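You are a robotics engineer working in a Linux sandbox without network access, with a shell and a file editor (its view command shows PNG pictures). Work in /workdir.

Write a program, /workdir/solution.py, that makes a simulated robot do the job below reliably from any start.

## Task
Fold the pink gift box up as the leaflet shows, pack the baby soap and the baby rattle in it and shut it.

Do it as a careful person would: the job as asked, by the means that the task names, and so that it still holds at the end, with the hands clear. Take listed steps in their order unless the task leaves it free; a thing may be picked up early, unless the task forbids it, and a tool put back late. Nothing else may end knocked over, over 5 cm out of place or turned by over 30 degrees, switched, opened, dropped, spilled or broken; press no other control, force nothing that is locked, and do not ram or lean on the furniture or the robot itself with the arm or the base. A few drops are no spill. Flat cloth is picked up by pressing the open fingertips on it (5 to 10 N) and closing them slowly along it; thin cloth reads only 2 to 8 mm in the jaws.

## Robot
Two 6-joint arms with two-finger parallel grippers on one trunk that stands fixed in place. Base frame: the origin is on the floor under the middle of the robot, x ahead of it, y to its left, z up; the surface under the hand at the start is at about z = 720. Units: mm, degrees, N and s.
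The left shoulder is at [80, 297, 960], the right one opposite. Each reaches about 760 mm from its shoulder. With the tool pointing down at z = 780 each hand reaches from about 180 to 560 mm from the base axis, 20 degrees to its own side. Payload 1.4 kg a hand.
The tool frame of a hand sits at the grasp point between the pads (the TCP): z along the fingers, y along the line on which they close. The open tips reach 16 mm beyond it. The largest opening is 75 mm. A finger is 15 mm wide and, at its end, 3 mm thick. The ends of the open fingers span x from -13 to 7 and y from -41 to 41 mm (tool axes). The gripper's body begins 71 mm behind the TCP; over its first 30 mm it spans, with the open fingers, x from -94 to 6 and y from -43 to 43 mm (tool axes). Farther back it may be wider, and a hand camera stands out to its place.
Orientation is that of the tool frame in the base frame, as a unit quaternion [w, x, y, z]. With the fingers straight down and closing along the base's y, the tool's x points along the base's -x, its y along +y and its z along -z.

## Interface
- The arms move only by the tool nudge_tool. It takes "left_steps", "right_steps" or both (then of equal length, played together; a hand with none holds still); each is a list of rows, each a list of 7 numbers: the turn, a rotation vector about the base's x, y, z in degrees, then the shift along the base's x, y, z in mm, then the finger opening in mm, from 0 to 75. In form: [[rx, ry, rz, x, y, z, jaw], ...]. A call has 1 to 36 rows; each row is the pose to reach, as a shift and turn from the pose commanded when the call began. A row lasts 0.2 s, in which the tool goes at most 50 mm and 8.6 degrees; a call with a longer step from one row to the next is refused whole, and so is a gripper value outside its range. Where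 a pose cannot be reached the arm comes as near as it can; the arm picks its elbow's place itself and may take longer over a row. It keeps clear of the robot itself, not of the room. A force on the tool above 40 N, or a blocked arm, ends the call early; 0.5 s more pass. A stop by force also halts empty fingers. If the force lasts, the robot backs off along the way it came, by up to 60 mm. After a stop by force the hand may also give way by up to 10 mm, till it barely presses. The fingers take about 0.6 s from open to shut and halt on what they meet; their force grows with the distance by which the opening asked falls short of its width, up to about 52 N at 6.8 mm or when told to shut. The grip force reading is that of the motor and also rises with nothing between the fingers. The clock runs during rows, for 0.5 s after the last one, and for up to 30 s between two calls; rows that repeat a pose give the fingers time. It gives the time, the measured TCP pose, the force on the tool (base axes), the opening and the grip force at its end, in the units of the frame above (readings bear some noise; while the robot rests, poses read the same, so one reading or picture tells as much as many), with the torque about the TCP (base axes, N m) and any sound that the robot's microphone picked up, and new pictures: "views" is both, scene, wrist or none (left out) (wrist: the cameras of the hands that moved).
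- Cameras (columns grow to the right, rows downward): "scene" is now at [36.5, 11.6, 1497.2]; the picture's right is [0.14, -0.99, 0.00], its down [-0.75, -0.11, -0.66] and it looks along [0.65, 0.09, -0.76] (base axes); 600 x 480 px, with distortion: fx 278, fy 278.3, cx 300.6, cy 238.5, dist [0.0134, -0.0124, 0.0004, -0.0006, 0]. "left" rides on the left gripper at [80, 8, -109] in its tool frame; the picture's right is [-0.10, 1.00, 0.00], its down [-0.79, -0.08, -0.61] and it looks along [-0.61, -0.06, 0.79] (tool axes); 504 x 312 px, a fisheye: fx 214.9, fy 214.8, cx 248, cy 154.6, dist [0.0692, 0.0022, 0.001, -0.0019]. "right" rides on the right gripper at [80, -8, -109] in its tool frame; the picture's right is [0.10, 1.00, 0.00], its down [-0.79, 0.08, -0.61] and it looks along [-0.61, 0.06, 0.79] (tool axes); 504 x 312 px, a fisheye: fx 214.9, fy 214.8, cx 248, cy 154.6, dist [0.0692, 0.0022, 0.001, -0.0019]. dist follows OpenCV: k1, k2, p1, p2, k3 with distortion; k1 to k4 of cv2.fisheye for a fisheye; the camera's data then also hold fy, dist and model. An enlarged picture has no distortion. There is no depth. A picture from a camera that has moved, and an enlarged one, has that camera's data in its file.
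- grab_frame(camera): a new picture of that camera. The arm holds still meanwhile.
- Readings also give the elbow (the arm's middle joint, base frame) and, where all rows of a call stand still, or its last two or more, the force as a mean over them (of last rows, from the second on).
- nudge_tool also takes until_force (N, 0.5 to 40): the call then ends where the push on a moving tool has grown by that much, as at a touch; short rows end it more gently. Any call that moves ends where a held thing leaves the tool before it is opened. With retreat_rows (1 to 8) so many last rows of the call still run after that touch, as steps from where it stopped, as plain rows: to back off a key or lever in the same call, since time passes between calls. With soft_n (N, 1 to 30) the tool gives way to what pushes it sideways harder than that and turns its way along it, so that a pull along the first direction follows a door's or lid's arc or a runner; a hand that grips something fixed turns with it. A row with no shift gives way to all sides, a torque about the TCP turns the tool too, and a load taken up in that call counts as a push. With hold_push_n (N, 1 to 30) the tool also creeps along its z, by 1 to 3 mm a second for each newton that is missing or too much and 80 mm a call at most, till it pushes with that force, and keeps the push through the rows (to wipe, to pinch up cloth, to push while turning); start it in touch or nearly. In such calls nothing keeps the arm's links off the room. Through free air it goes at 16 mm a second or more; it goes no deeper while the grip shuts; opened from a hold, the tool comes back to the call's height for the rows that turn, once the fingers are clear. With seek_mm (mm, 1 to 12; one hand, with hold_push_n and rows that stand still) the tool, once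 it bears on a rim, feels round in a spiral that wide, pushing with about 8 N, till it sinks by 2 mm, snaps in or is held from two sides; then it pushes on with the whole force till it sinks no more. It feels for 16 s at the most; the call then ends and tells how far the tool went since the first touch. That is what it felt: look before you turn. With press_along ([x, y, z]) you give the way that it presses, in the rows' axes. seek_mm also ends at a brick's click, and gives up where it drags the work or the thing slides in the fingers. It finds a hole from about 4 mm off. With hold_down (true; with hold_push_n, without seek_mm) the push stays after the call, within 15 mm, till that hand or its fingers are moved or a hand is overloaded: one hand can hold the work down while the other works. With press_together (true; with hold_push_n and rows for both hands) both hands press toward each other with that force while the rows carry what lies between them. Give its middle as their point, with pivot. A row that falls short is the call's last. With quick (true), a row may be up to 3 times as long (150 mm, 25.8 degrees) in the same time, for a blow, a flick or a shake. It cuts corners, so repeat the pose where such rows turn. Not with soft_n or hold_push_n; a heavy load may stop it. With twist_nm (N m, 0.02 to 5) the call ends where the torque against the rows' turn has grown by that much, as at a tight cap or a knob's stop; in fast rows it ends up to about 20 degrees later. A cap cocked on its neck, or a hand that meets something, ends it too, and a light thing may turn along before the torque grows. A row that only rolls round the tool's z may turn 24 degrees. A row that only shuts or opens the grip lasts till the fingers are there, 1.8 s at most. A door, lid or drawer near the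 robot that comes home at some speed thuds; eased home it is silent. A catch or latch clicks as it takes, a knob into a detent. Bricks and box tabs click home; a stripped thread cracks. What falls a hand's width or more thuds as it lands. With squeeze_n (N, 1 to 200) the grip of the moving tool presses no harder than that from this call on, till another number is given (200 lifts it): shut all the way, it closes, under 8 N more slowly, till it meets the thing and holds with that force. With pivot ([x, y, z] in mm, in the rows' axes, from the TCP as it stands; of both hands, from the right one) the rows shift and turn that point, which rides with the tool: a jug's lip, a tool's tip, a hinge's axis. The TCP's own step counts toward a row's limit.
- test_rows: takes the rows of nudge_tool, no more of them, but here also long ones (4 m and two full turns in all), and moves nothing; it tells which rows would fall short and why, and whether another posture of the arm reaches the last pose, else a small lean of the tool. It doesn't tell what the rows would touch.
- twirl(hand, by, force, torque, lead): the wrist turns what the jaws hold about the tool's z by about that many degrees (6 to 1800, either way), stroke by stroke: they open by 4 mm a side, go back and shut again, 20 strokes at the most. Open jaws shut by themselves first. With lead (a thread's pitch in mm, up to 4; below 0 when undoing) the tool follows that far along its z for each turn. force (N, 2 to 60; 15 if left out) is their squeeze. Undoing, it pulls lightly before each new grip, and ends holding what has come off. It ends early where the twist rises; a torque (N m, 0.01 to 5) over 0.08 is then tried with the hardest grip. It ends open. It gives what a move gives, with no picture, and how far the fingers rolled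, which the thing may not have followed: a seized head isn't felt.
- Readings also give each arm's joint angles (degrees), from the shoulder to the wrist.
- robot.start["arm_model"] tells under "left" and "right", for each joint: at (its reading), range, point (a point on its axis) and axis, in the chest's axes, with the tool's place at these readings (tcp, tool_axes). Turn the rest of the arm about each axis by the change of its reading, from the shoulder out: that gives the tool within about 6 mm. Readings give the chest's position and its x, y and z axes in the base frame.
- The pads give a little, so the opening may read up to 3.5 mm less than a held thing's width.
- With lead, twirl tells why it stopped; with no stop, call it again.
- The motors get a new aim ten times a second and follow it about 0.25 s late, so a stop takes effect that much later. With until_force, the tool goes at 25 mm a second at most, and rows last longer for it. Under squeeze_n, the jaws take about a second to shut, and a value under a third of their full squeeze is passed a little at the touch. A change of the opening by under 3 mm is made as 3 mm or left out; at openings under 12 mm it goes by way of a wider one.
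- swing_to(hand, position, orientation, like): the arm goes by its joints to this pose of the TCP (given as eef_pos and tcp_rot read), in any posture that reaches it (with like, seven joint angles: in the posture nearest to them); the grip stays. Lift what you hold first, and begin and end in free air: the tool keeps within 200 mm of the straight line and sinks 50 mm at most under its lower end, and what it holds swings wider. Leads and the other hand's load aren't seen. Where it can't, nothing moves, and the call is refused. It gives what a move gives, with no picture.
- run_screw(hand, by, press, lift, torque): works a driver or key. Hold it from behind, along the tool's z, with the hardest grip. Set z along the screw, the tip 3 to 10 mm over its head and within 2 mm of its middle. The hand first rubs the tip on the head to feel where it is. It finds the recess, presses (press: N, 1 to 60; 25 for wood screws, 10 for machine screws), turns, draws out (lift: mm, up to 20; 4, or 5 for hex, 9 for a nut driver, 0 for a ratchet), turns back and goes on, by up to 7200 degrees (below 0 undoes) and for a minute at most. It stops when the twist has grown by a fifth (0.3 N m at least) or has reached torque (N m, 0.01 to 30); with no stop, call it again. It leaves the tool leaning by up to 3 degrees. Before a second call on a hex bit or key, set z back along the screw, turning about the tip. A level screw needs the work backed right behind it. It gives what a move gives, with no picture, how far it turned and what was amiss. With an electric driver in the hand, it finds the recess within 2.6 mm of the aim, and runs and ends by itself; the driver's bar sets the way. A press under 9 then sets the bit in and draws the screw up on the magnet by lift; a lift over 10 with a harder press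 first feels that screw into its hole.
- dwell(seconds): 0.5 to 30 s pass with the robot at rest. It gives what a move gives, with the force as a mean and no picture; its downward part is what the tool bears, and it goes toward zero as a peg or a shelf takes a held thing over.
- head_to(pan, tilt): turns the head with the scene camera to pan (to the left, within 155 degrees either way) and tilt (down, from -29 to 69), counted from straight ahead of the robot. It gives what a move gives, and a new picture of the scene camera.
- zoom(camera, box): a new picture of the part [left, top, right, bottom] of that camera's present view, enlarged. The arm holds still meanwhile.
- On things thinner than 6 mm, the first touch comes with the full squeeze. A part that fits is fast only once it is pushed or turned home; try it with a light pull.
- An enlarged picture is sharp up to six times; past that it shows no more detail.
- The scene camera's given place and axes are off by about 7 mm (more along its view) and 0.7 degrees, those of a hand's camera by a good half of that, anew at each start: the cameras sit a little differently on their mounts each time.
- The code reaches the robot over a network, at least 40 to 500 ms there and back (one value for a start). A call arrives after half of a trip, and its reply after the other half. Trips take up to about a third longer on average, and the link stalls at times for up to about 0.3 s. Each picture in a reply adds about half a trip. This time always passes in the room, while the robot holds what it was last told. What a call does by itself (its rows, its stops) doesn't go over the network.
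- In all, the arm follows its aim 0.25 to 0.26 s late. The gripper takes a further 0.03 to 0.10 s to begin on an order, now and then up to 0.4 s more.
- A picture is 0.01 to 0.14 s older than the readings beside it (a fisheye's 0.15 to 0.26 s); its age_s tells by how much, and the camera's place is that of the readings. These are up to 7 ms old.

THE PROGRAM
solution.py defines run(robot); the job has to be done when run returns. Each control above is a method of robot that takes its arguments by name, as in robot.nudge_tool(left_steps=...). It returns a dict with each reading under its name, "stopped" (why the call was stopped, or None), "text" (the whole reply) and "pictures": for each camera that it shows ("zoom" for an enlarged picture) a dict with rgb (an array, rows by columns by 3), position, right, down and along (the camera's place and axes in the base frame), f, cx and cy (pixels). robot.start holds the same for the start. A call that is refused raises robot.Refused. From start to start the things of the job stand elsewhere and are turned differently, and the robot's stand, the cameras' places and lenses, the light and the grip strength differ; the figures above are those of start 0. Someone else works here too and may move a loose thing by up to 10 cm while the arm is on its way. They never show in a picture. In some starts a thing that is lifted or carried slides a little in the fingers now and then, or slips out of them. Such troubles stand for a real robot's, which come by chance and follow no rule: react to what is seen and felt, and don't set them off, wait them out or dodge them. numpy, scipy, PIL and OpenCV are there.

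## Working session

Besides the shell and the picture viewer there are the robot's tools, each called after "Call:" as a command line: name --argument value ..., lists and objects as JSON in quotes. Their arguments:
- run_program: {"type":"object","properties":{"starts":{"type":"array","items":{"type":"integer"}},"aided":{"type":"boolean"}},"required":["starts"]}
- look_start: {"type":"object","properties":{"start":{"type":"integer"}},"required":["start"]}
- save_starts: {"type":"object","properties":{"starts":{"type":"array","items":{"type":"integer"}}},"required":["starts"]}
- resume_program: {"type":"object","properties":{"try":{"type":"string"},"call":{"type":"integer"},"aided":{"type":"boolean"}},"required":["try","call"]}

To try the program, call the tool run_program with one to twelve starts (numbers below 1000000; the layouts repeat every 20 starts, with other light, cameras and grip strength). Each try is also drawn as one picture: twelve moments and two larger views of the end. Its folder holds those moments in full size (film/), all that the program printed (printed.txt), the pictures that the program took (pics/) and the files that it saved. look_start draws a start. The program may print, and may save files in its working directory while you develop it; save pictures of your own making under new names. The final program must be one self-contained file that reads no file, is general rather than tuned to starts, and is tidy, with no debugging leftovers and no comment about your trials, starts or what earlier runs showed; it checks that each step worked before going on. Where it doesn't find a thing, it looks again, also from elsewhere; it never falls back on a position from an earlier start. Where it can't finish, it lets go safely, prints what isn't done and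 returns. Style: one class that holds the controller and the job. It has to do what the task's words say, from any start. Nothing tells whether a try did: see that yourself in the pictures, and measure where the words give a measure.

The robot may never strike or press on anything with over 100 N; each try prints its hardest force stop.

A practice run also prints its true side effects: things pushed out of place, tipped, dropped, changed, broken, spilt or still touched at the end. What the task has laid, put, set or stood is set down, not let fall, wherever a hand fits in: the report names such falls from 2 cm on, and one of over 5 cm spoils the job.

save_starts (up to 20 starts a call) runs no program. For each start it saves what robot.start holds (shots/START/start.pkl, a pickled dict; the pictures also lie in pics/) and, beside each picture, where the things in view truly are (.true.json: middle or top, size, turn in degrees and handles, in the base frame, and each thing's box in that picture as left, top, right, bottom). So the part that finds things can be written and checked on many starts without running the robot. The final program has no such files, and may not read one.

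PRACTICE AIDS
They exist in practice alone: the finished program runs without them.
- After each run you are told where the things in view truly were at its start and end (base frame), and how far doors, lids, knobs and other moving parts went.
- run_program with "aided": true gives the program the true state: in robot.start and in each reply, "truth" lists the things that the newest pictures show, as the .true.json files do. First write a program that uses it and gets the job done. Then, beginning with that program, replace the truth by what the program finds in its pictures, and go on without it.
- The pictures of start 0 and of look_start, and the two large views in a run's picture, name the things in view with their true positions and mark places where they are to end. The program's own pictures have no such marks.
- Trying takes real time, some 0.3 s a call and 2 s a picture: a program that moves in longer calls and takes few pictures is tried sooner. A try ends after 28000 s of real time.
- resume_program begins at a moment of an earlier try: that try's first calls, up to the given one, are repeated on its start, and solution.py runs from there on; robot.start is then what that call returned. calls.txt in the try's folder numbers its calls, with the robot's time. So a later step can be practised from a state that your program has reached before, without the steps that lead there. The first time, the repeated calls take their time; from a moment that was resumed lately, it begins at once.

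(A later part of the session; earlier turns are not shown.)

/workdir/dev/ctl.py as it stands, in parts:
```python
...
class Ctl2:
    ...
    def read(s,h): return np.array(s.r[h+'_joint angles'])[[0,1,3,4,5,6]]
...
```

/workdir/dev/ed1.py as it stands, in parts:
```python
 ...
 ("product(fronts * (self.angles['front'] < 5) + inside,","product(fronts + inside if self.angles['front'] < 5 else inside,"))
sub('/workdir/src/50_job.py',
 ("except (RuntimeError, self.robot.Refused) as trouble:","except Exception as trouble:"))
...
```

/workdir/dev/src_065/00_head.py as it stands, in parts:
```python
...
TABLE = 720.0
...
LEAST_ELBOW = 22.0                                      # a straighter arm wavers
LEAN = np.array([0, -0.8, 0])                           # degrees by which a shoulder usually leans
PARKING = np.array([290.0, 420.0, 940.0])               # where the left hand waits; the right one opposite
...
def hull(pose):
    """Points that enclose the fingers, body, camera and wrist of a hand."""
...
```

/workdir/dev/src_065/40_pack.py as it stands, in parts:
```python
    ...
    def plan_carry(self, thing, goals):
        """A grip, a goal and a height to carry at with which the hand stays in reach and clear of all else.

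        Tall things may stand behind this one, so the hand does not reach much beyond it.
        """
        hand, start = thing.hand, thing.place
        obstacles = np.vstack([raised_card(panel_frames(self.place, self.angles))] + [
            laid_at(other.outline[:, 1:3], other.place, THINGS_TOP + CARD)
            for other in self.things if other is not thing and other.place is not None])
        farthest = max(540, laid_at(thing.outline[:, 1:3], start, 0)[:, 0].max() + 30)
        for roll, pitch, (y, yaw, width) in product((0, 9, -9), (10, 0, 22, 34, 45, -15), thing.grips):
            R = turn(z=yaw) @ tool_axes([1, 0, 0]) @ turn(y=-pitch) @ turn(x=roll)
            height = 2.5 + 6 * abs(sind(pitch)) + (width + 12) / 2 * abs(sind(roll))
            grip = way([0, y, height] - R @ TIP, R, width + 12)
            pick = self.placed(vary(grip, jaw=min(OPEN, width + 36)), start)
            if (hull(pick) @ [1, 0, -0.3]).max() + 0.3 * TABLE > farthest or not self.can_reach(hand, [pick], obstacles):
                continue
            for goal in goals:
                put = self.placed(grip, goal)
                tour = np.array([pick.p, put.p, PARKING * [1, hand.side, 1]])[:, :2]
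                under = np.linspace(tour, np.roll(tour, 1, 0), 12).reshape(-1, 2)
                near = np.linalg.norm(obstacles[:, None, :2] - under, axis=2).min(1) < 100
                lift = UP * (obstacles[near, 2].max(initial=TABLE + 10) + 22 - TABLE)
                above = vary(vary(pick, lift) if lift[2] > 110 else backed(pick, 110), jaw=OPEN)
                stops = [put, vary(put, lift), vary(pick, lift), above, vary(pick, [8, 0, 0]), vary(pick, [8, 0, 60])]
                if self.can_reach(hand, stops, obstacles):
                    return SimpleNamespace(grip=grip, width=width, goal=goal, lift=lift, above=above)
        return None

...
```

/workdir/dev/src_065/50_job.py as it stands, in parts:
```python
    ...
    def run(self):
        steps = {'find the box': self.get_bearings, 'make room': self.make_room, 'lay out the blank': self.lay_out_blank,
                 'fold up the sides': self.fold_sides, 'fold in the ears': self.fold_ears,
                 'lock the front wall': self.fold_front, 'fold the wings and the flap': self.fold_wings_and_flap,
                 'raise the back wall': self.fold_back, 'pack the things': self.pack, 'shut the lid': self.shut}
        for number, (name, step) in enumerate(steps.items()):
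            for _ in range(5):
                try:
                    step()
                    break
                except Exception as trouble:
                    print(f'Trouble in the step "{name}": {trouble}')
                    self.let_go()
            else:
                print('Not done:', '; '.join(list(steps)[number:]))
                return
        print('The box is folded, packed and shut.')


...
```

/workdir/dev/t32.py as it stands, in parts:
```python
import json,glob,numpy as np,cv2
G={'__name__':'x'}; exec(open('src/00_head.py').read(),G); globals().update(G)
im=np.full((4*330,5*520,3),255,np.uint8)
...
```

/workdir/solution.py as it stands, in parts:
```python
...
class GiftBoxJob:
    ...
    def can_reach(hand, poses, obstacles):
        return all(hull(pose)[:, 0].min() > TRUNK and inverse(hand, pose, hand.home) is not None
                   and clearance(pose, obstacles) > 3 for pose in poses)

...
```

```bash
cd /workdir; for r in runs/065_*; do echo $r; egrep "PLAN|TROUBLE" $r/trace.txt | sed 's/array//g; s/  */ /g; s/\[ /[/g' | cut -c1-150; done; ls runs/065_start212; 
```

```text
runs/065_start202
44 PLAN baby soap (50, ([-0. , -20.3, 19.3]), ([7.9, -7.9, 89.8]), ([418.5, 391. , -90. ]), ([0., 0., 32.]))
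69 PLAN baby rattle (14, ([-0. , -50.8, 19.3]), ([7.9, -7.9, 89.8]), ([432., -391., -90.]), ([0., 0., 32.]))
718 PLAN baby soap (50, ([2.5, -20.2, 24. ]), ([14.9, -0.8, 90.3]), ([413.4, 21.2, 180.4]), ([0. , 0. , 77.5]))
745 PLAN baby rattle (14, ([-0. , -50.8, 19.3]), ([7.9, -7.9, 89.8]), ([338.2, 58.1, 380.4]), ([0. , 0. , 187.4]))
runs/065_start206
44 PLAN baby soap (50, ([-0. , -20.3, 19.3]), ([7.9, -7.9, 89.8]), ([418.5, 391. , -90. ]), ([0., 0., 32.]))
334 TROUBLE RuntimeError('stopped in row 6 (left hand): the force on the tool passed its limit at 40 N (the readings are from after the stop); the com
742 PLAN baby soap (50, ([2.5, -20.2, 24. ]), ([14.9, -0.8, 90.3]), ([406.6, 22.7, 180.3]), ([0. , 0. , 77.5]))
769 PLAN baby rattle (52, ([0. , 0. , 18.5]), ([-0., -0., -125.]), ([331.6, 10.9, 160.3]), ([0. , 0. , 186.2]))
runs/065_start208
44 PLAN baby soap (50, ([0. , -14.7, 19.3]), ([-7.9, -7.9, -89.8]), ([383.5, 391. , 90. ]), ([0., 0., 32.]))
69 PLAN baby rattle (14, ([0. , -45.2, 19.3]), ([-7.9, -7.9, -89.8]), ([370., -391., 90.]), ([0., 0., 32.]))
700 PLAN baby soap (50, ([-2.5, -14.8, 24. ]), ([-0.8, -14.9, -88.8]), ([420.1, 55.9, 358.8]), ([0. , 0. , 77.5]))
727 PLAN baby rattle (52, ([0. , 0. , 18.5]), ([-0., -0., -125.]), ([344.2, 10.9, 158.8]), ([0. , 0. , 186.9]))
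runs/065_start210
44 PLAN baby soap (50, ([-0. , -20.3, 19.3]), ([7.9, -7.9, 89.8]), ([418.5, 391. , -90. ]), ([0., 0., 32.]))
69 PLAN baby rattle (14, ([0. , -45.2, 19.3]), ([-7.9, -7.9, -89.8]), ([364., -391., 90.]), ([0., 0., 32.]))
746 PLAN baby soap (50, ([2.5, -20.2, 24. ]), ([14.9, -0.8, 90.3]), ([409.2, 18.6, 180.5]), ([0. , 0. , 77.5]))
773 PLAN baby rattle (52, ([0. , 0. , 18.5]), ([-0., -0., -125.]), ([334.2, 6.5, 160.4]), ([0. , 0. , 186.9]))
runs/065_start211
44 PLAN baby soap (50, ([-0. , -23.5, 19.6]), ([17.3, -17.3, 88.8]), ([418.5, 391. , -90. ]), ([0., 0., 32.]))
653 PLAN baby soap (50, ([2.5, -20.2, 24. ]), ([14.9, -0.8, 90.3]), ([411.8, 23.9, 180.6]), ([0. , 0. , 77.5]))
680 PLAN baby rattle None
681 PLAN baby rattle (52, ([0. , 2.8, 19.3]), ([-7.9, -7.9, -89.8]), ([370., -391., 90.]), ([0., 0., 32.]))
708 PLAN baby rattle (52, ([0. , 0. , 18.5]), ([-0., -0., -125.]), ([337. , 11.6, 160.6]), ([0. , 0. , 186.1]))
runs/065_start212
44 PLAN baby soap (50, ([0. , -14.7, 19.3]), ([-7.9, -7.9, -89.8]), ([383.5, 391. , 90. ]), ([0., 0., 32.]))
69 PLAN baby rattle (14, ([0. , -45.2, 19.3]), ([-7.9, -7.9, -89.8]), ([370., -391., 90.]), ([0., 0., 32.]))
709 PLAN baby soap (50, ([-2.5, -14.8, 24. ]), ([-0.8, -14.9, -88.8]), ([420.8, 55.9, 358.2]), ([0. , 0. , 77.5]))
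736 PLAN baby rattle (52, ([0. , 0. , 18.5]), ([-0., -0., -125.]), ([344.3, 11.7, 158.2]), ([0. , 0. , 186.5]))
747 TROUBLE RuntimeError('the baby rattle is not between the fingers') ['pack:1657', 'carry:1452', 'pick_up:1425', 'check_grip:1434']
758 PLAN baby rattle (52, ([0. , 0. , 18.5]), ([-0., -0., -125.]), ([344.3, 11.9, 158.2]), ([0. , 0. , 186.2]))
runs/065_start213
44 PLAN baby soap (50, ([0. , -8.6, 19.1]), ([-26.6, -26.6, -87.1]), ([383.5, 391. , 90. ]), ([0., 0., 32.]))
698 PLAN baby soap (50, ([-2.5, -14.8, 24. ]), ([-0.8, -14.9, -88.8]), ([419.7, 54.8, 360.5]), ([0. , 0. , 77.5]))
725 PLAN baby rattle None
726 PLAN baby rattle (52, ([0. , 8.9, 19.1]), ([-26.6, -26.6, -87.1]), ([370., -391., 90.]), ([0., 0., 32.]))
753 PLAN baby rattle (52, ([-2.1, -1.4, 23.3]), ([8.3, -4.3, -54.9]), ([343.4, 56.8, 380.5]), ([0. , 0. , 194.3]))
runs/065_start215
44 PLAN baby soap (50, ([-0. , -20.3, 19.3]), ([7.9, -7.9, 89.8]), ([418.5, 391. , -90. ]), ([0., 0., 32.]))
69 PLAN baby rattle (52, ([0. , 0. , 18.5]), ([-0., -0., -125.]), ([370., -391., 90.]), ([0., 0., 32.]))
702 PLAN baby soap (50, ([2.5, -20.2, 24. ]), ([14.9, -0.8, 90.3]), ([419. , 15.7, 177.7]), ([0. , 0. , 77.5]))
729 PLAN baby rattle (52, ([0. , 0. , 18.5]), ([-0., -0., -125.]), ([343.5, 7.3, 157.7]), ([0. , 0. , 186.7]))
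runs/065_start216
45 PLAN baby rattle (14, ([0. , -45.2, 19.3]), ([-7.9, -7.9, -89.8]), ([370., -391., 90.]), ([0., 0., 32.]))
806 PLAN baby soap (50, ([2.5, -20.2, 24. ]), ([14.9, -0.8, 90.3]), ([412.5, 23.9, 180.8]), ([0. , 0. , 77.5]))
833 PLAN baby rattle (52, ([0. , 0. , 18.5]), ([-0., -0., -125.]), ([337.9, 11.4, 160.8]), ([0. , 0. , 191.1]))
runs/065_start217
44 PLAN baby soap (50, ([-0. , -20.3, 19.3]), ([7.9, -7.9, 89.8]), ([418.5, 391. , -90. ]), ([0., 0., 32.]))
69 PLAN baby rattle (14, ([0. , -45.2, 19.3]), ([-7.9, -7.9, -89.8]), ([370., -391., 90.]), ([0., 0., 32.]))
702 PLAN baby soap (50, ([2.5, -20.2, 24. ]), ([14.9, -0.8, 90.3]), ([416.8, 22.6, 178.9]), ([0. , 0. , 77.5]))
729 PLAN baby rattle (52, ([0. , 0. , 18.5]), ([-0., -0., -125.]), ([341.4, 12.6, 158.9]), ([0. , 0. , 187.6]))
runs/065_start218
44 PLAN baby soap (50, ([0. , -14.7, 19.3]), ([-7.9, -7.9, -89.8]), ([383.5, 391. , 90. ]), ([0., 0., 32.]))
682 PLAN baby soap (50, ([-2.5, -14.8, 24. ]), ([-0.8, -14.9, -88.8]), ([414.3, 56.2, 360.4]), ([0. , 0. , 77.5]))
694 TROUBLE RuntimeError('stopped in row 4 (left hand): the held thing left the tool; the commanded pose is now the measured one') ['pack:1657', 'carr
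709 PLAN baby soap (50, ([-2.5, -14.8, 24. ]), ([-0.8, -14.9, -88.8]), ([414.3, 56.1, 360.4]), ([0. , 0. , 77.5]))
736 PLAN baby rattle (14, ([-0. , -50.8, 19.3]), ([7.9, -7.9, 89.8]), ([339.3, 58.1, 380.4]), ([0. , 0. , 186.2]))
runs/065_start219
44 PLAN baby soap (50, ([0. , -14.7, 19.3]), ([-7.9, -7.9, -89.8]), ([383.5, 391. , 90. ]), ([0., 0., 32.]))
281 TROUBLE RuntimeError('stopped in row 8 (left hand): the force on the tool passed its limit at 40 N (the readings are from after the stop); the com
718 PLAN baby soap (50, ([-2.5, -14.8, 24. ]), ([-0.8, -14.9, -88.8]), ([409.7, 57.1, 359.9]), ([0. , 0. , 77.5]))
745 PLAN baby rattle (14, ([0. , -48. , 18.5]), ([0., 0., 90.]), ([334.7, 59.7, 379.9]), ([0. , 0. , 187.1]))
calls.txt
film
film.png
pics
printed.txt
rec.pkl
solution.py
trace.txt
```

```bash
cd /workdir; tail -20 runs/065_start212/printed.txt | cut -c1-300; sed -n 738,750p runs/065_start212/calls.txt | cut -c1-260; ls runs/065_start212/pics | tail -30
```

```text
NOTE 529 845.4 stopped in row 2 (left hand): the held thing left the tool; the commanded pose is now the  ['stopped in row 2 (left hand): the held thing left the tool; the commanded pose is now the measured one']
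NOTE 547 890.8  ['heard: click, click']
Trouble in the step "pack the things": the baby rattle is not between the fingers
   at call 747
The box is folded, packed and shut.
738 1235.0 s nudge_tool
739 1236.0 s dwell
740 1236.1 s grab_frame
741 1238.6 s nudge_tool
742 1239.9 s nudge_tool
743 1241.3 s nudge_tool
744 1242.7 s nudge_tool
745 1243.8 s nudge_tool
746 1249.2 s nudge_tool
747 1250.6 s nudge_tool
748 1251.9 s nudge_tool
749 1253.3 s nudge_tool
750 1255.3 s nudge_tool
820_right.json
820_right.png
840_scene.json
840_scene.png
841_zoom.json
841_zoom.png
842_zoom.json
842_zoom.png
843_zoom.json
843_zoom.png
845_scene.json
845_scene.png
846_zoom.json
846_zoom.png
849_zoom.json
849_zoom.png
850_left.json
850_left.png
863_zoom.json
863_zoom.png
864_left.json
864_left.png
873_zoom.json
873_zoom.png
874_left.json
874_left.png
885_scene.json
885_scene.png
886_zoom.json
886_zoom.png
```

View /workdir/runs/065_start212/film.png

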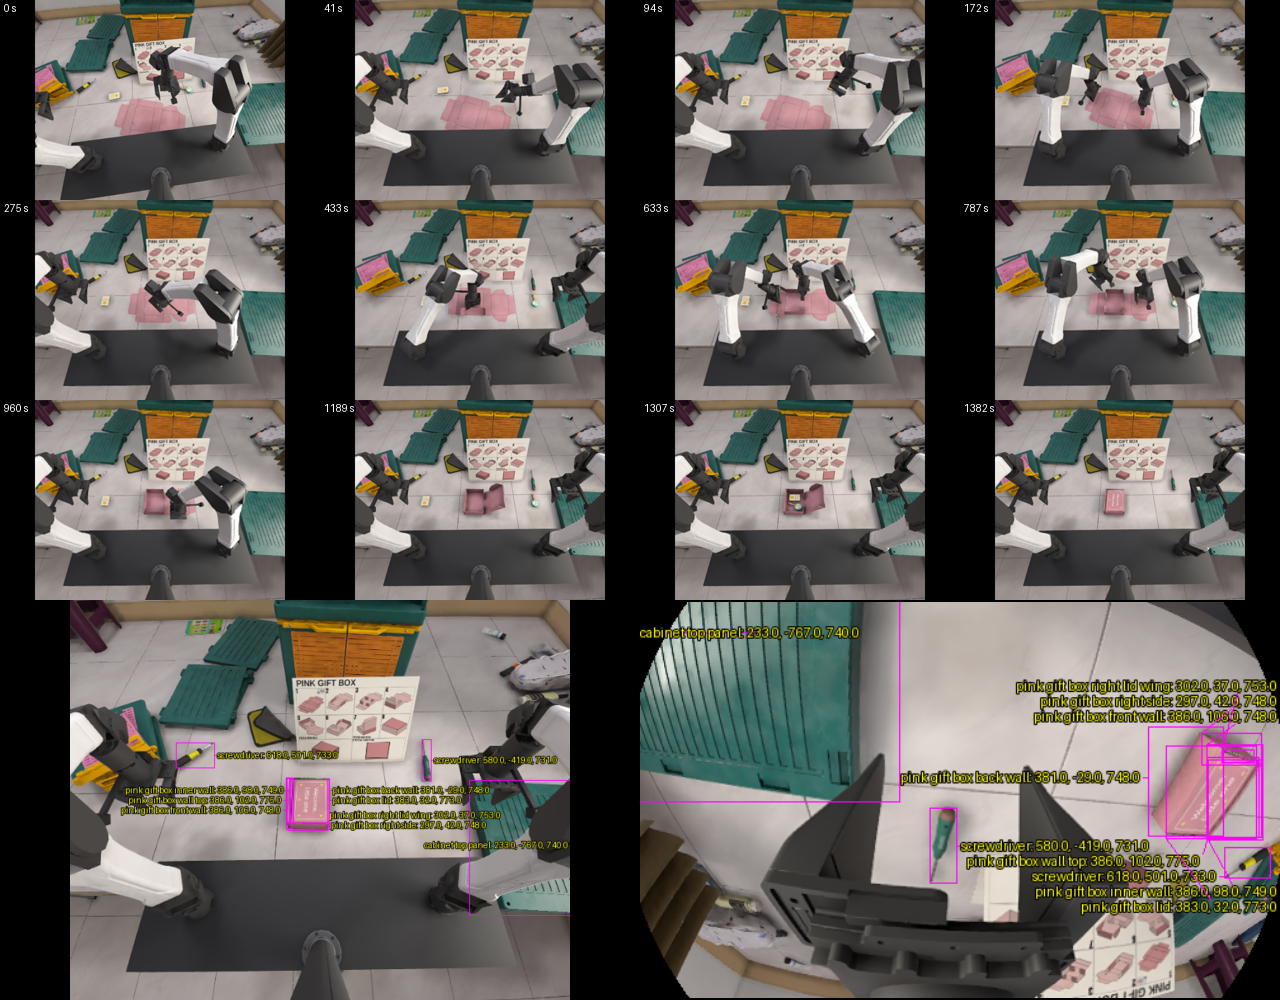

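```bash
cd /workdir; python3 - <<'EOF'
import re
def sub(path, old, new):
    s = open(path).read()
    assert s.count(old) == 1, (path, old, s.count(old))
    open(path, 'w').write(s.replace(old, new))

sub('src/40_pack.py',
"""            if (hull(pick) @ [1, 0, -0.3]).max() + 0.3 * TABLE > farthest or not self.can_reach(hand, [pick], obstacles):
""",
"""            ahead = (hull(pick) @ [1, 0, -0.3]).max() + 0.3 * TABLE
            if ahead > farthest or not self.can_reach(hand, [pick], obstacles):
""")
sub('src/50_job.py',
"""        steps = {'find the box': self.get_bearings, 'make room': self.make_room, 'lay out the blank': self.lay_out_blank,
                 'fold up the sides': self.fold_sides, 'fold in the ears': self.fold_ears,
                 'lock the front wall': self.fold_front, 'fold the wings and the flap': self.fold_wings_and_flap,
                 'raise the back wall': self.fold_back, 'pack the things': self.pack, 'shut the lid': self.shut}
""",
"""        steps = {
            'find the box': self.get_bearings,
            'make room': self.make_room,
            'lay out the blank': self.lay_out_blank,
            'fold up the sides': self.fold_sides,
            'fold in the ears': self.fold_ears,
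            'lock the front wall': self.fold_front,
            'fold the wings and the flap': self.fold_wings_and_flap,
            'raise the back wall': self.fold_back,
            'pack the things': self.pack,
            'shut the lid': self.shut,
        }
""")
sub('src/00_head.py', "# degrees by which a shoulder usually leans", "# degrees by which a shoulder leans")
EOF
sed -n 336,372p src/00_head.py; cat src/*.py > solution.py; python3 -m py_compile solution.py && echo compiled; awk 'length>120' solution.py | wc -l; python3 -m pyflakes solution.py 2>&1 | head; grep -n "open(\|truth\|pickle\|\.save\|imwrite" solution.py; wc solution.py
```

```text
def panel_frames(place, angles):
    """For each panel R and t that take a point of the flat blank to R @ point + t in the base frame."""
    frames = {None: (turn(z=place[2]), np.array([*place[:2], TABLE]))}
    for name, panel in PANELS.items():
        R, t = frames[panel.parent]
        fold = turn(*panel.axis * angles[name])
        frames[name] = R @ fold, R @ (panel.pivot - fold @ panel.pivot) + t
    return tuple(np.array([frames[name][k] for name in PANELS]) for k in (0, 1))


def corners(frames):
    return [panel.outline @ R[:, :2].T + R[:, 2] * CARD / 2 + t
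            for panel, R, t in zip(PANELS.values(), *frames)]


def raised_card(frames):
    """Points all over those parts of the card that stand up from the table."""
    points = np.vstack([(np.argwhere(mask.T[::3, ::3]) * 3 - 300) @ R[:, :2].T + R[:, 2] * CARD / 2 + t
                        for mask, R, t in zip(MASKS, *frames)])
    return points[points[:, 2] > TABLE + 8]


def laid_at(points, place, height):
    """Points of a frame that lies on the table at this x, y and turn, in the base frame."""
    return points @ turn(z=place[2])[:, :2].T + [*place[:2], TABLE + height]


def first_hit(frames, eye, points):
    """Where the rays from the eye meet the card first: 1 at the points, infinite if they miss."""
    origins = np.einsum('ni,nij->nj', eye - frames[1], frames[0])[:, None]
    rays = (points - eye) @ frames[0]
    far = (CARD * (origins[..., 2] > CARD / 2) - origins[..., 2]) / (rays[..., 2] + 1e-9)
    cell = np.clip(origins + far[..., None] * rays + 300.5, 0, 599).astype(int)
    hit = MASKS[np.arange(len(PANELS))[:, None], cell[..., 1], cell[..., 0]] & (far > 0)
    return np.where(hit, far, np.inf).min(0)
compiled
0
python3.13: No module named pyflakes
 1732 10743 88287 solution.py
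```

```bash
cd /workdir; ls dev | head -150 | tr '\n' ' '; ls pics | grep -i leaf
```

```text
aid.py base.py cal.pkl cal2.pkl cal_start0.pkl cal_start13.pkl cal_start15.pkl cal_start4.pkl cal_start8.pkl clear.py ctl.py ctl3.py dry.py dry2.py dry3.py e1.py e10.py e11.py e12.py e13.py e14.py e15.py e16.py e17.py e18.py e19.py e2.py e20.py e3.py e4.py e5.py e6.py e7.py e8.py e9.py ed1.py fb.py fb_make.py fit0.py inside.py j1.py j2.py j3.py j4.py j5.py lag.py mkres.py mkres2.py model.py mont.py o.png off.py offrep.sh prim.py prim2.py prim3.py prim4.py prim5.py prim6.py prim7.py prim8.py rec.py res.py show.py src_050 src_058 src_062 src_064 src_065 st0.py stub.py stub2.py sub.py t1.py t10.py t11.py t12.py t13.py t14.py t15.py t16.py t17.py t18.py t19.py t2.py t20.py t21.py t22.py t23.py t24.py t25.py t26.py t3.py t30.py t31.py t32.py t33.py t34.py t35.py t36.py t37.py t4.py t40.py t41.py t42.py t43.py t44.py t45.py t46.py t47.py t5.py t50.py t51.py t52.py t53.py t6.py t7.py t8.py t9.py tips.py tq.sh tr.sh trace.py 
```

Call:
run_program --starts '[100,101,102,103,104,105,106,107,108,109,110,111]' --aided false

```text
start 100: the program ran to its end; ended at 1479 s after 784 calls; force stops 0; side effects: none; picture: runs/066_start100/film.png
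truly, at the start (base frame, mm): pink gift box middle [429.0, 115.0, 721.0], turned 178.0 degrees; baby soap middle [547.0, 313.0, 729.0], turned 113.0 degrees; pink gift box inside top [429.0, 113.0, 723.0], turned 178.0 degrees; baby rattle middle [533.0, -309.0, 729.0], turned 130.0 degrees; pink gift box right lid wing middle [321.0, -66.0, 721.0], turned to 0.0 degrees (shut 90.0, open 0.0); pink gift box lid flap middle [420.0, -149.0, 721.0], turned to 0.0 degrees (shut 90.0, open 0.0); pink gift box lid middle [423.0, -66.0, 721.0], turned to -0.0 degrees (shut 90.0, open 0.0); pink gift box right back ear middle [313.0, 26.0, 721.0], turned to 0.0 degrees (shut 90.0, open 0.0); pink gift box back wall middle [426.0, 22.0, 721.0], turned to -0.0 degrees (shut 90.0, open 0.0); pink gift box left lid wing middle [524.0, -72.0, 721.0], turned to 0.0 degrees (shut 90.0, open 0.0); pink gift box right side middle [316.0, 119.0, 721.0], turned to -0.0 degrees (shut 90.0, open 0.0); pink gift box left back ear middle [539.0, 19.0, 721.0], turned to 0.0 degrees (shut 90.0, open 0.0); pink gift box inner wall middle [434.0, 268.0, 721.0], turned to -0.0 degrees (shut 90.0, open 0.0); pink gift box left side middle [542.0, 112.0, 721.0], turned to -0.0 degrees (shut 90.0, open 0.0); pink gift box right front ear middle [319.0, 211.0, 721.0], turned to -0.0 degrees (shut 90.0, open 0.0); pink gift box wall top middle [433.0, 238.0, 721.0], turned to -0.0 degrees (shut 90.0, open 0.0)
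truly, at the end (base frame, mm): pink gift box middle [373.0, 45.0, 721.0], turned 178.0 degrees; pink gift box wall top middle [376.0, 109.0, 774.0], turned to 91.5 degrees (shut 90.0, open 0.0); pink gift box right front ear middle [318.0, 111.0, 748.0], turned to 89.6 degrees (shut 90.0, open 0.0); pink gift box front wall middle [376.0, 112.0, 748.0], turned to 89.5 degrees (shut 90.0, open 0.0); pink gift box inner wall middle [376.0, 105.0, 748.0], turned to 87.7 degrees (shut 90.0, open 0.0); pink gift box lid flap middle [375.0, 100.0, 750.0], turned to 86.3 degrees (shut 90.0, open 0.0); cabinet top panel middle [334.0, -765.0, 740.0], turned -94.0 degrees; screwdriver middle [680.0, -419.0, 731.0], turned 84.0 degrees; pink gift box right side middle [286.0, 49.0, 748.0], turned to 89.5 degrees (shut 90.0, open 0.0); pink gift box right lid wing middle [291.0, 44.0, 753.0], turned to 88.9 degrees (shut 90.0, open 0.0); pink gift box lid middle [373.0, 38.0, 773.0], turned to 93.5 degrees (shut 90.0, open 0.0); pink gift box right back ear middle [313.0, -16.0, 748.0], turned to 89.5 degrees (shut 90.0, open 0.0); pink gift box back wall middle [370.0, -22.0, 748.0], turned to 87.7 degrees (shut 90.0, open 0.0)
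truly, parts that move: pink gift box right lid wing turns from 90 (shut) to 0 (open) degrees: 0 at the start, 0 to 152.3 on the way, 88.9 at the end; pink gift box lid flap turns from 90 (shut) to 0 (open) degrees: 0 at the start, 0 to 113.3 on the way, 86.3 at the end; pink gift box lid turns from 90 (shut) to 0 (open) degrees: -0 at the start, -0.1 to 93.5 on the way, 93.5 at the end; pink gift box right back ear turns from 90 (shut) to 0 (open) degrees: 0 at the start, -40 to 166.6 on the way, 89.5 at the end; pink gift box back wall turns from 90 (shut) to 0 (open) degrees: -0 at the start, -1.1 to 90.5 on the way, 87.7 at the end; pink gift box left lid wing turns from 90 (shut) to 0 (open) degrees: 0 at the start, 0 to 162.2 on the way, 94.4 at the end; pink gift box right side turns from 90 (shut) to 0 (open) degrees: -0 at the start, -0 to 149.6 on the way, 89.5 at the end; pink gift box left back ear turns from 90 (shut) to 0 (open) degrees: 0 at the start, -57.9 to 159.4 on the way, 89.5 at the end
The box is folded, packed and shut.

start 101: the program ran to its end; ended at 1556 s after 805 calls; force stops 0; side effects: none; picture: runs/066_start101/film.png
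truly, at the start (base frame, mm): pink gift box middle [366.0, -107.0, 721.0], turned 146.0 degrees; baby soap middle [492.0, 147.0, 729.0], turned -176.0 degrees; pink gift box inside top [365.0, -109.0, 723.0], turned 146.0 degrees; baby rattle middle [459.0, -365.0, 729.0], turned -48.0 degrees; pink gift box left lid wing middle [347.0, -317.0, 721.0], turned to 0.0 degrees (shut 90.0, open 0.0); right pink door pivot pin middle [458.0, 649.0, 866.0], slid to -0.0 (shut 0.0, open 8.0); pink gift box left back ear middle [408.0, -247.0, 721.0], turned to 0.0 degrees (shut 90.0, open 0.0); pink gift box lid middle [265.0, -257.0, 721.0], turned to -0.0 degrees (shut 90.0, open 0.0); pink gift box left side middle [460.0, -170.0, 721.0], turned to -0.0 degrees (shut 90.0, open 0.0); pink gift box back wall middle [314.0, -184.0, 721.0], turned to -0.0 degrees (shut 90.0, open 0.0); pink gift box lid flap middle [218.0, -326.0, 721.0], turned to 0.0 degrees (shut 90.0, open 0.0); screwdriver middle [630.0, -519.0, 731.0], turned 84.0 degrees; pink gift box left front ear middle [511.0, -94.0, 721.0], turned to -0.0 degrees (shut 90.0, open 0.0); pink gift box right lid wing middle [179.0, -203.0, 721.0], turned to 0.0 degrees (shut 90.0, open 0.0); gift box leaflet middle [708.0, -227.0, 853.0], turned -79.0 degrees; screwdriver middle [668.0, 401.0, 733.0], turned 42.0 degrees
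truly, at the end (base frame, mm): pink gift box middle [380.0, 37.0, 721.0], turned -180.0 degrees; pink gift box wall top middle [380.0, 100.0, 774.0], turned to 91.3 degrees (shut 90.0, open 0.0); pink gift box right front ear middle [322.0, 100.0, 748.0], turned to 89.6 degrees (shut 90.0, open 0.0); screwdriver middle [630.0, -519.0, 731.0], turned 84.0 degrees; pink gift box front wall middle [380.0, 103.0, 748.0], turned to 89.5 degrees (shut 90.0, open 0.0); pink gift box inner wall middle [380.0, 96.0, 748.0], turned to 87.9 degrees (shut 90.0, open 0.0); pink gift box lid flap middle [380.0, 92.0, 750.0], turned to 86.2 degrees (shut 90.0, open 0.0); screwdriver middle [668.0, 401.0, 733.0], turned 42.0 degrees; pink gift box right side middle [293.0, 36.0, 748.0], turned to 89.5 degrees (shut 90.0, open 0.0); pink gift box right lid wing middle [299.0, 32.0, 753.0], turned to 92.8 degrees (shut 90.0, open 0.0); pink gift box lid middle [380.0, 29.0, 773.0], turned to 93.5 degrees (shut 90.0, open 0.0); loose right pink cabinet door middle [642.0, 677.0, 855.0], turned 132.0 degrees; pink gift box right back ear middle [323.0, -27.0, 748.0], turned to 89.5 degrees (shut 90.0, open 0.0)
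truly, parts that move: pink gift box left lid wing turns from 90 (shut) to 0 (open) degrees: 0 at the start, 0 to 163.5 on the way, 95.5 at the end; right pink door pivot pin slides from 0 (shut) to 8 (open) mm: -0 at the start, -0 to -0 on the way, -0 at the end; pink gift box left back ear turns from 90 (shut) to 0 (open) degrees: 0 at the start, -55.5 to 159.2 on the way, 89.5 at the end; pink gift box lid turns from 90 (shut) to 0 (open) degrees: -0 at the start, -0.1 to 93.5 on the way, 93.5 at the end; pink gift box left side turns from 90 (shut) to 0 (open) degrees: -0 at the start, -0 to 153.9 on the way, 89.9 at the end; pink gift box back wall turns from 90 (shut) to 0 (open) degrees: -0 at the start, -1.2 to 90.5 on the way, 87.7 at the end; pink gift box lid flap turns from 90 (shut) to 0 (open) degrees: 0 at the start, 0 to 112.6 on the way, 86.2 at the end; pink gift box left front ear turns from 90 (shut) to 0 (open) degrees: -0 at the start, -55.5 to 160.6 on the way, 89.6 at the end
Trouble in the step "make room": the fingers have not got down beside the baby soap
The box is folded, packed and shut.

start 102: the program ran to its end; ended at 1448 s after 852 calls; force stops 0; side effects: none; picture: runs/066_start102/film.png
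truly, at the start (base frame, mm): pink gift box middle [329.0, 20.0, 721.0], turned 140.0 degrees; baby soap middle [467.0, 253.0, 729.0], turned -118.0 degrees; pink gift box inside top [328.0, 19.0, 723.0], turned 140.0 degrees; baby rattle middle [515.0, -290.0, 729.0], turned -117.0 degrees; pink gift box right front ear middle [301.0, 164.0, 721.0], turned to -0.0 degrees (shut 90.0, open 0.0); pink gift box right side middle [242.0, 93.0, 721.0], turned to -0.0 degrees (shut 90.0, open 0.0); pink gift box front wall middle [389.0, 92.0, 721.0], turned to -0.0 degrees (shut 90.0, open 0.0); pink gift box wall top middle [408.0, 115.0, 721.0], turned to -0.0 degrees (shut 90.0, open 0.0); pink gift box inner wall middle [427.0, 137.0, 721.0], turned to -0.0 degrees (shut 90.0, open 0.0); pink gift box right back ear middle [183.0, 22.0, 721.0], turned to 0.0 degrees (shut 90.0, open 0.0); pink gift box back wall middle [269.0, -51.0, 721.0], turned to -0.0 degrees (shut 90.0, open 0.0); pink gift box left front ear middle [475.0, 19.0, 721.0], turned to -0.0 degrees (shut 90.0, open 0.0); pink gift box left side middle [416.0, -52.0, 721.0], turned to -0.0 degrees (shut 90.0, open 0.0); pink gift box left back ear middle [356.0, -123.0, 721.0], turned to 0.0 degrees (shut 90.0, open 0.0); pink gift box right lid wing middle [133.0, -56.0, 721.0], turned to 0.0 degrees (shut 90.0, open 0.0); pink gift box lid middle [213.0, -119.0, 721.0], turned to -0.0 degrees (shut 90.0, open 0.0)
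truly, at the end (base frame, mm): pink gift box middle [378.0, 36.0, 721.0], turned -180.0 degrees; pink gift box wall top middle [377.0, 100.0, 774.0], turned to 91.1 degrees (shut 90.0, open 0.0); screwdriver middle [630.0, -469.0, 731.0], turned 84.0 degrees; pink gift box right front ear middle [320.0, 99.0, 748.0], turned to 89.6 degrees (shut 90.0, open 0.0); pink gift box front wall middle [377.0, 103.0, 748.0], turned to 89.5 degrees (shut 90.0, open 0.0); pink gift box inner wall middle [377.0, 96.0, 748.0], turned to 88.1 degrees (shut 90.0, open 0.0); pink gift box lid flap middle [377.0, 91.0, 751.0], turned to 86.5 degrees (shut 90.0, open 0.0); screwdriver middle [668.0, 451.0, 733.0], turned 42.0 degrees; pink gift box right side middle [291.0, 36.0, 748.0], turned to 90.5 degrees (shut 90.0, open 0.0); pink gift box right lid wing middle [296.0, 32.0, 754.0], turned to 90.2 degrees (shut 90.0, open 0.0); pink gift box lid middle [378.0, 29.0, 774.0], turned to 93.2 degrees (shut 90.0, open 0.0); cabinet top panel middle [284.0, -815.0, 740.0], turned -94.0 degrees; pink gift box right back ear middle [321.0, -27.0, 748.0], turned to 89.5 degrees (shut 90.0, open 0.0); pink gift box back wall middle [378.0, -32.0, 748.0], turned to 87.7 degrees (shut 90.0, open 0.0)
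truly, parts that move: pink gift box right front ear turns from 90 (shut) to 0 (open) degrees: -0 at the start, -53.7 to 172 on the way, 89.6 at the end; pink gift box right side turns from 90 (shut) to 0 (open) degrees: -0 at the start, -0 to 153.5 on the way, 90.5 at the end; pink gift box front wall turns from 90 (shut) to 0 (open) degrees: -0 at the start, -0.1 to 90.6 on the way, 89.5 at the end; pink gift box wall top turns from 90 (shut) to 0 (open) degrees: -0 at the start, -0.1 to 98 on the way, 91.1 at the end; pink gift box inner wall turns from 90 (shut) to 0 (open) degrees: -0 at the start, -0 to 109.7 on the way, 88.1 at the end; pink gift box right back ear turns from 90 (shut) to 0 (open) degrees: 0 at the start, -53.6 to 168.9 on the way, 89.5 at the end; pink gift box back wall turns from 90 (shut) to 0 (open) degrees: -0 at the start, -1.2 to 90.5 on the way, 87.7 at the end; pink gift box left front ear turns from 90 (shut) to 0 (open) degrees: -0 at the start, -45.4 to 168.2 on the way, 89.6 at the end
Trouble in the step "make room": stopped in row 2 (left hand): the held thing left the tool; the commanded pose is now the measured one
The box is folded, packed and shut.

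start 103: the program ran to its end; ended at 1267 s after 742 calls; force stops 0; side effects: none; picture: runs/066_start103/film.png
truly, at the start (base frame, mm): pink gift box middle [440.0, 99.0, 721.0], turned -179.0 degrees; baby soap middle [569.0, 346.0, 729.0], turned -48.0 degrees; pink gift box inside top [440.0, 97.0, 723.0], turned -179.0 degrees; baby rattle middle [534.0, -269.0, 729.0], turned -54.0 degrees; cabinet top panel middle [334.0, -715.0, 740.0], turned -94.0 degrees; screwdriver middle [680.0, -369.0, 731.0], turned 84.0 degrees; pink gift box lid flap middle [443.0, -166.0, 721.0], turned to 0.0 degrees (shut 90.0, open 0.0); pink gift box inner wall middle [437.0, 251.0, 721.0], turned to -0.0 degrees (shut 90.0, open 0.0); pink gift box right front ear middle [325.0, 190.0, 721.0], turned to -0.0 degrees (shut 90.0, open 0.0); pink gift box right lid wing middle [340.0, -87.0, 721.0], turned to 0.0 degrees (shut 90.0, open 0.0); pink gift box wall top middle [438.0, 222.0, 721.0], turned to -0.0 degrees (shut 90.0, open 0.0)
truly, at the end (base frame, mm): pink gift box middle [383.0, 38.0, 721.0], turned 180.0 degrees; cabinet top panel middle [334.0, -715.0, 740.0], turned -94.0 degrees; pink gift box wall top middle [383.0, 101.0, 775.0], turned to 79.6 degrees (shut 90.0, open 0.0); pink gift box right front ear middle [326.0, 101.0, 748.0], turned to 89.6 degrees (shut 90.0, open 0.0); pink gift box front wall middle [383.0, 105.0, 748.0], turned to 89.6 degrees (shut 90.0, open 0.0); pink gift box inner wall middle [383.0, 98.0, 750.0], turned to 99.5 degrees (shut 90.0, open 0.0); pink gift box lid flap middle [383.0, 93.0, 749.0], turned to 85.9 degrees (shut 90.0, open 0.0); screwdriver middle [680.0, -369.0, 731.0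], turned 84.0 degrees; pink gift box right side middle [297.0, 38.0, 748.0], turned to 90.0 degrees (shut 90.0, open 0.0); pink gift box right lid wing middle [301.0, 33.0, 753.0], turned to 90.2 degrees (shut 90.0, open 0.0); pink gift box lid middle [383.0, 31.0, 773.0], turned to 93.9 degrees (shut 90.0, open 0.0); pink gift box right back ear middle [326.0, -26.0, 748.0], turned to 89.5 degrees (shut 90.0, open 0.0); pink gift box back wall middle [383.0, -30.0, 748.0], turned to 87.7 degrees (shut 90.0, open 0.0)
truly, parts that move: pink gift box lid flap turns from 90 (shut) to 0 (open) degrees: 0 at the start, 0 to 114.1 on the way, 85.9 at the end; pink gift box inner wall turns from 90 (shut) to 0 (open) degrees: -0 at the start, -0 to 129.1 on the way, 99.5 at the end; pink gift box right front ear turns from 90 (shut) to 0 (open) degrees: -0 at the start, -44.1 to 169.5 on the way, 89.6 at the end; pink gift box right lid wing turns from 90 (shut) to 0 (open) degrees: 0 at the start, 0 to 154.7 on the way, 90.2 at the end; pink gift box wall top turns from 90 (shut) to 0 (open) degrees: -0 at the start, -0 to 81.1 on the way, 79.6 at the end; pink gift box front wall turns from 90 (shut) to 0 (open) degrees: -0 at the start, -0.1 to 90.6 on the way, 89.6 at the end; pink gift box right side turns from 90 (shut) to 0 (open) degrees: -0 at the start, -0 to 150.7 on the way, 90 at the end; pink gift box left front ear turns from 90 (shut) to 0 (open) degrees: -0 at the start, -67.5 to 165.3 on the way, 89.6 at the end
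The box is folded, packed and shut.

start 104: the program ran to its end; ended at 1390 s after 842 calls; force stops 0; side effects: none; picture: runs/066_start104/film.png
truly, at the start (base frame, mm): pink gift box middle [277.0, -57.0, 721.0], turned 143.0 degrees; baby soap middle [494.0, 169.0, 729.0], turned 52.0 degrees; pink gift box inside top [276.0, -58.0, 723.0], turned 143.0 degrees; baby rattle middle [413.0, -407.0, 729.0], turned 72.0 degrees; screwdriver middle [580.0, -519.0, 731.0], turned 84.0 degrees; cabinet top panel middle [234.0, -865.0, 740.0], turned -94.0 degrees; pink gift box left lid wing middle [248.0, -265.0, 721.0], turned to 0.0 degrees (shut 90.0, open 0.0); pink gift box lid flap middle [118.0, -269.0, 721.0], turned to 0.0 degrees (shut 90.0, open 0.0); screwdriver middle [618.0, 401.0, 733.0], turned 42.0 degrees; loose right pink cabinet door middle [592.0, 677.0, 855.0], turned 132.0 degrees; pink gift box right front ear middle [242.0, 85.0, 721.0], turned to -0.0 degrees (shut 90.0, open 0.0); pink gift box left back ear middle [312.0, -199.0, 721.0], turned to 0.0 degrees (shut 90.0, open 0.0); pink gift box lid middle [168.0, -202.0, 721.0], turned to -0.0 degrees (shut 90.0, open 0.0); pink gift box inner wall middle [368.0, 65.0, 721.0], turned to -0.0 degrees (shut 90.0, open 0.0)
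truly, at the end (base frame, mm): pink gift box middle [368.0, 39.0, 721.0], turned 177.0 degrees; screwdriver middle [580.0, -519.0, 731.0], turned 84.0 degrees; pink gift box wall top middle [371.0, 102.0, 775.0], turned to 83.2 degrees (shut 90.0, open 0.0); screwdriver middle [618.0, 401.0, 733.0], turned 42.0 degrees; pink gift box right front ear middle [314.0, 105.0, 748.0], turned to 89.6 degrees (shut 90.0, open 0.0); pink gift box front wall middle [372.0, 106.0, 748.0], turned to 89.5 degrees (shut 90.0, open 0.0); pink gift box inner wall middle [371.0, 99.0, 749.0], turned to 96.0 degrees (shut 90.0, open 0.0); pink gift box lid flap middle [371.0, 95.0, 749.0], turned to 88.0 degrees (shut 90.0, open 0.0); gift box leaflet middle [626.0, -252.0, 853.0], turned -98.0 degrees; loose right pink cabinet door middle [592.0, 677.0, 855.0], turned 132.0 degrees; pink gift box right side middle [282.0, 43.0, 748.0], turned to 89.4 degrees (shut 90.0, open 0.0); pink gift box right lid wing middle [287.0, 40.0, 753.0], turned to 92.4 degrees (shut 90.0, open 0.0); pink gift box lid middle [368.0, 34.0, 773.0], turned to 92.1 degrees (shut 90.0, open 0.0); pink gift box right back ear middle [308.0, -22.0, 748.0], turned to 89.6 degrees (shut 90.0, open 0.0); pink gift box back wall middle [365.0, -28.0, 748.0], turned to 89.4 degrees (shut 90.0, open 0.0)
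truly, parts that move: pink gift box left lid wing turns from 90 (shut) to 0 (open) degrees: 0 at the start, 0 to 163.9 on the way, 96.4 at the end; pink gift box lid flap turns from 90 (shut) to 0 (open) degrees: 0 at the start, 0 to 114.6 on the way, 88 at the end; pink gift box right front ear turns from 90 (shut) to 0 (open) degrees: -0 at the start, -49.1 to 172 on the way, 89.6 at the end; pink gift box left back ear turns from 90 (shut) to 0 (open) degrees: 0 at the start, -68.9 to 163.1 on the way, 89.6 at the end; pink gift box lid turns from 90 (shut) to 0 (open) degrees: -0 at the start, -0.1 to 92.1 on the way, 92.1 at the end; pink gift box inner wall turns from 90 (shut) to 0 (open) degrees: -0 at the start, -0 to 109.1 on the way, 96 at the end; pink gift box wall top turns from 90 (shut) to 0 (open) degrees: -0 at the start, -0.1 to 95.2 on the way, 83.2 at the end; pink gift box back wall turns from 90 (shut) to 0 (open) degrees: -0 at the start, -1.1 to 90.5 on the way, 89.4 at the end
Trouble in the step "pack the things": the baby soap is not between the fingers
The box is folded, packed and shut.

start 105: the program ran to its end; ended at 1565 s after 887 calls; force stops 0; side effects: none; picture: runs/066_start105/film.png
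truly, at the start (base frame, mm): pink gift box middle [320.0, 15.0, 721.0], turned 177.0 degrees; baby soap middle [537.0, 290.0, 729.0], turned -20.0 degrees; pink gift box inside top [320.0, 13.0, 723.0], turned 177.0 degrees; baby rattle middle [499.0, -276.0, 729.0], turned -74.0 degrees; right pink door pivot pin middle [458.0, 749.0, 866.0], slid to -0.0 (shut 0.0, open 8.0); cabinet top panel middle [284.0, -765.0, 740.0], turned -94.0 degrees; screwdriver middle [630.0, -419.0, 731.0], turned 84.0 degrees; pink gift box lid flap middle [308.0, -250.0, 721.0], turned to 0.0 degrees (shut 90.0, open 0.0); screwdriver middle [668.0, 501.0, 733.0], turned 42.0 degrees; loose right pink cabinet door middle [642.0, 777.0, 855.0], turned 132.0 degrees; pink gift box lid middle [312.0, -166.0, 721.0], turned to -0.0 degrees (shut 90.0, open 0.0); pink gift box left lid wing middle [413.0, -174.0, 721.0], turned to 0.0 degrees (shut 90.0, open 0.0); pink gift box inner wall middle [327.0, 167.0, 721.0], turned to -0.0 degrees (shut 90.0, open 0.0); pink gift box right lid wing middle [210.0, -165.0, 721.0], turned to 0.0 degrees (shut 90.0, open 0.0); pink gift box wall top middle [326.0, 138.0, 721.0], turned to -0.0 degrees (shut 90.0, open 0.0)
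truly, at the end (base frame, mm): pink gift box middle [381.0, 37.0, 721.0], turned 178.0 degrees; screwdriver middle [630.0, -419.0, 731.0], turned 84.0 degrees; pink gift box wall top middle [383.0, 101.0, 774.0], turned to 91.2 degrees (shut 90.0, open 0.0); pink gift box front wall middle [383.0, 104.0, 748.0], turned to 89.5 degrees (shut 90.0, open 0.0); pink gift box inner wall middle [383.0, 97.0, 748.0], turned to 88.0 degrees (shut 90.0, open 0.0); pink gift box lid flap middle [383.0, 92.0, 750.0], turned to 86.1 degrees (shut 90.0, open 0.0); cabinet top panel middle [284.0, -765.0, 740.0], turned -94.0 degrees; screwdriver middle [668.0, 501.0, 733.0], turned 42.0 degrees; pink gift box right side middle [295.0, 40.0, 748.0], turned to 91.4 degrees (shut 90.0, open 0.0); pink gift box right lid wing middle [299.0, 35.0, 753.0], turned to 90.0 degrees (shut 90.0, open 0.0); pink gift box lid middle [381.0, 30.0, 773.0], turned to 93.7 degrees (shut 90.0, open 0.0); pink gift box right back ear middle [323.0, -25.0, 747.0], turned to 89.5 degrees (shut 90.0, open 0.0); pink gift box back wall middle [379.0, -30.0, 748.0], turned to 87.7 degrees (shut 90.0, open 0.0)
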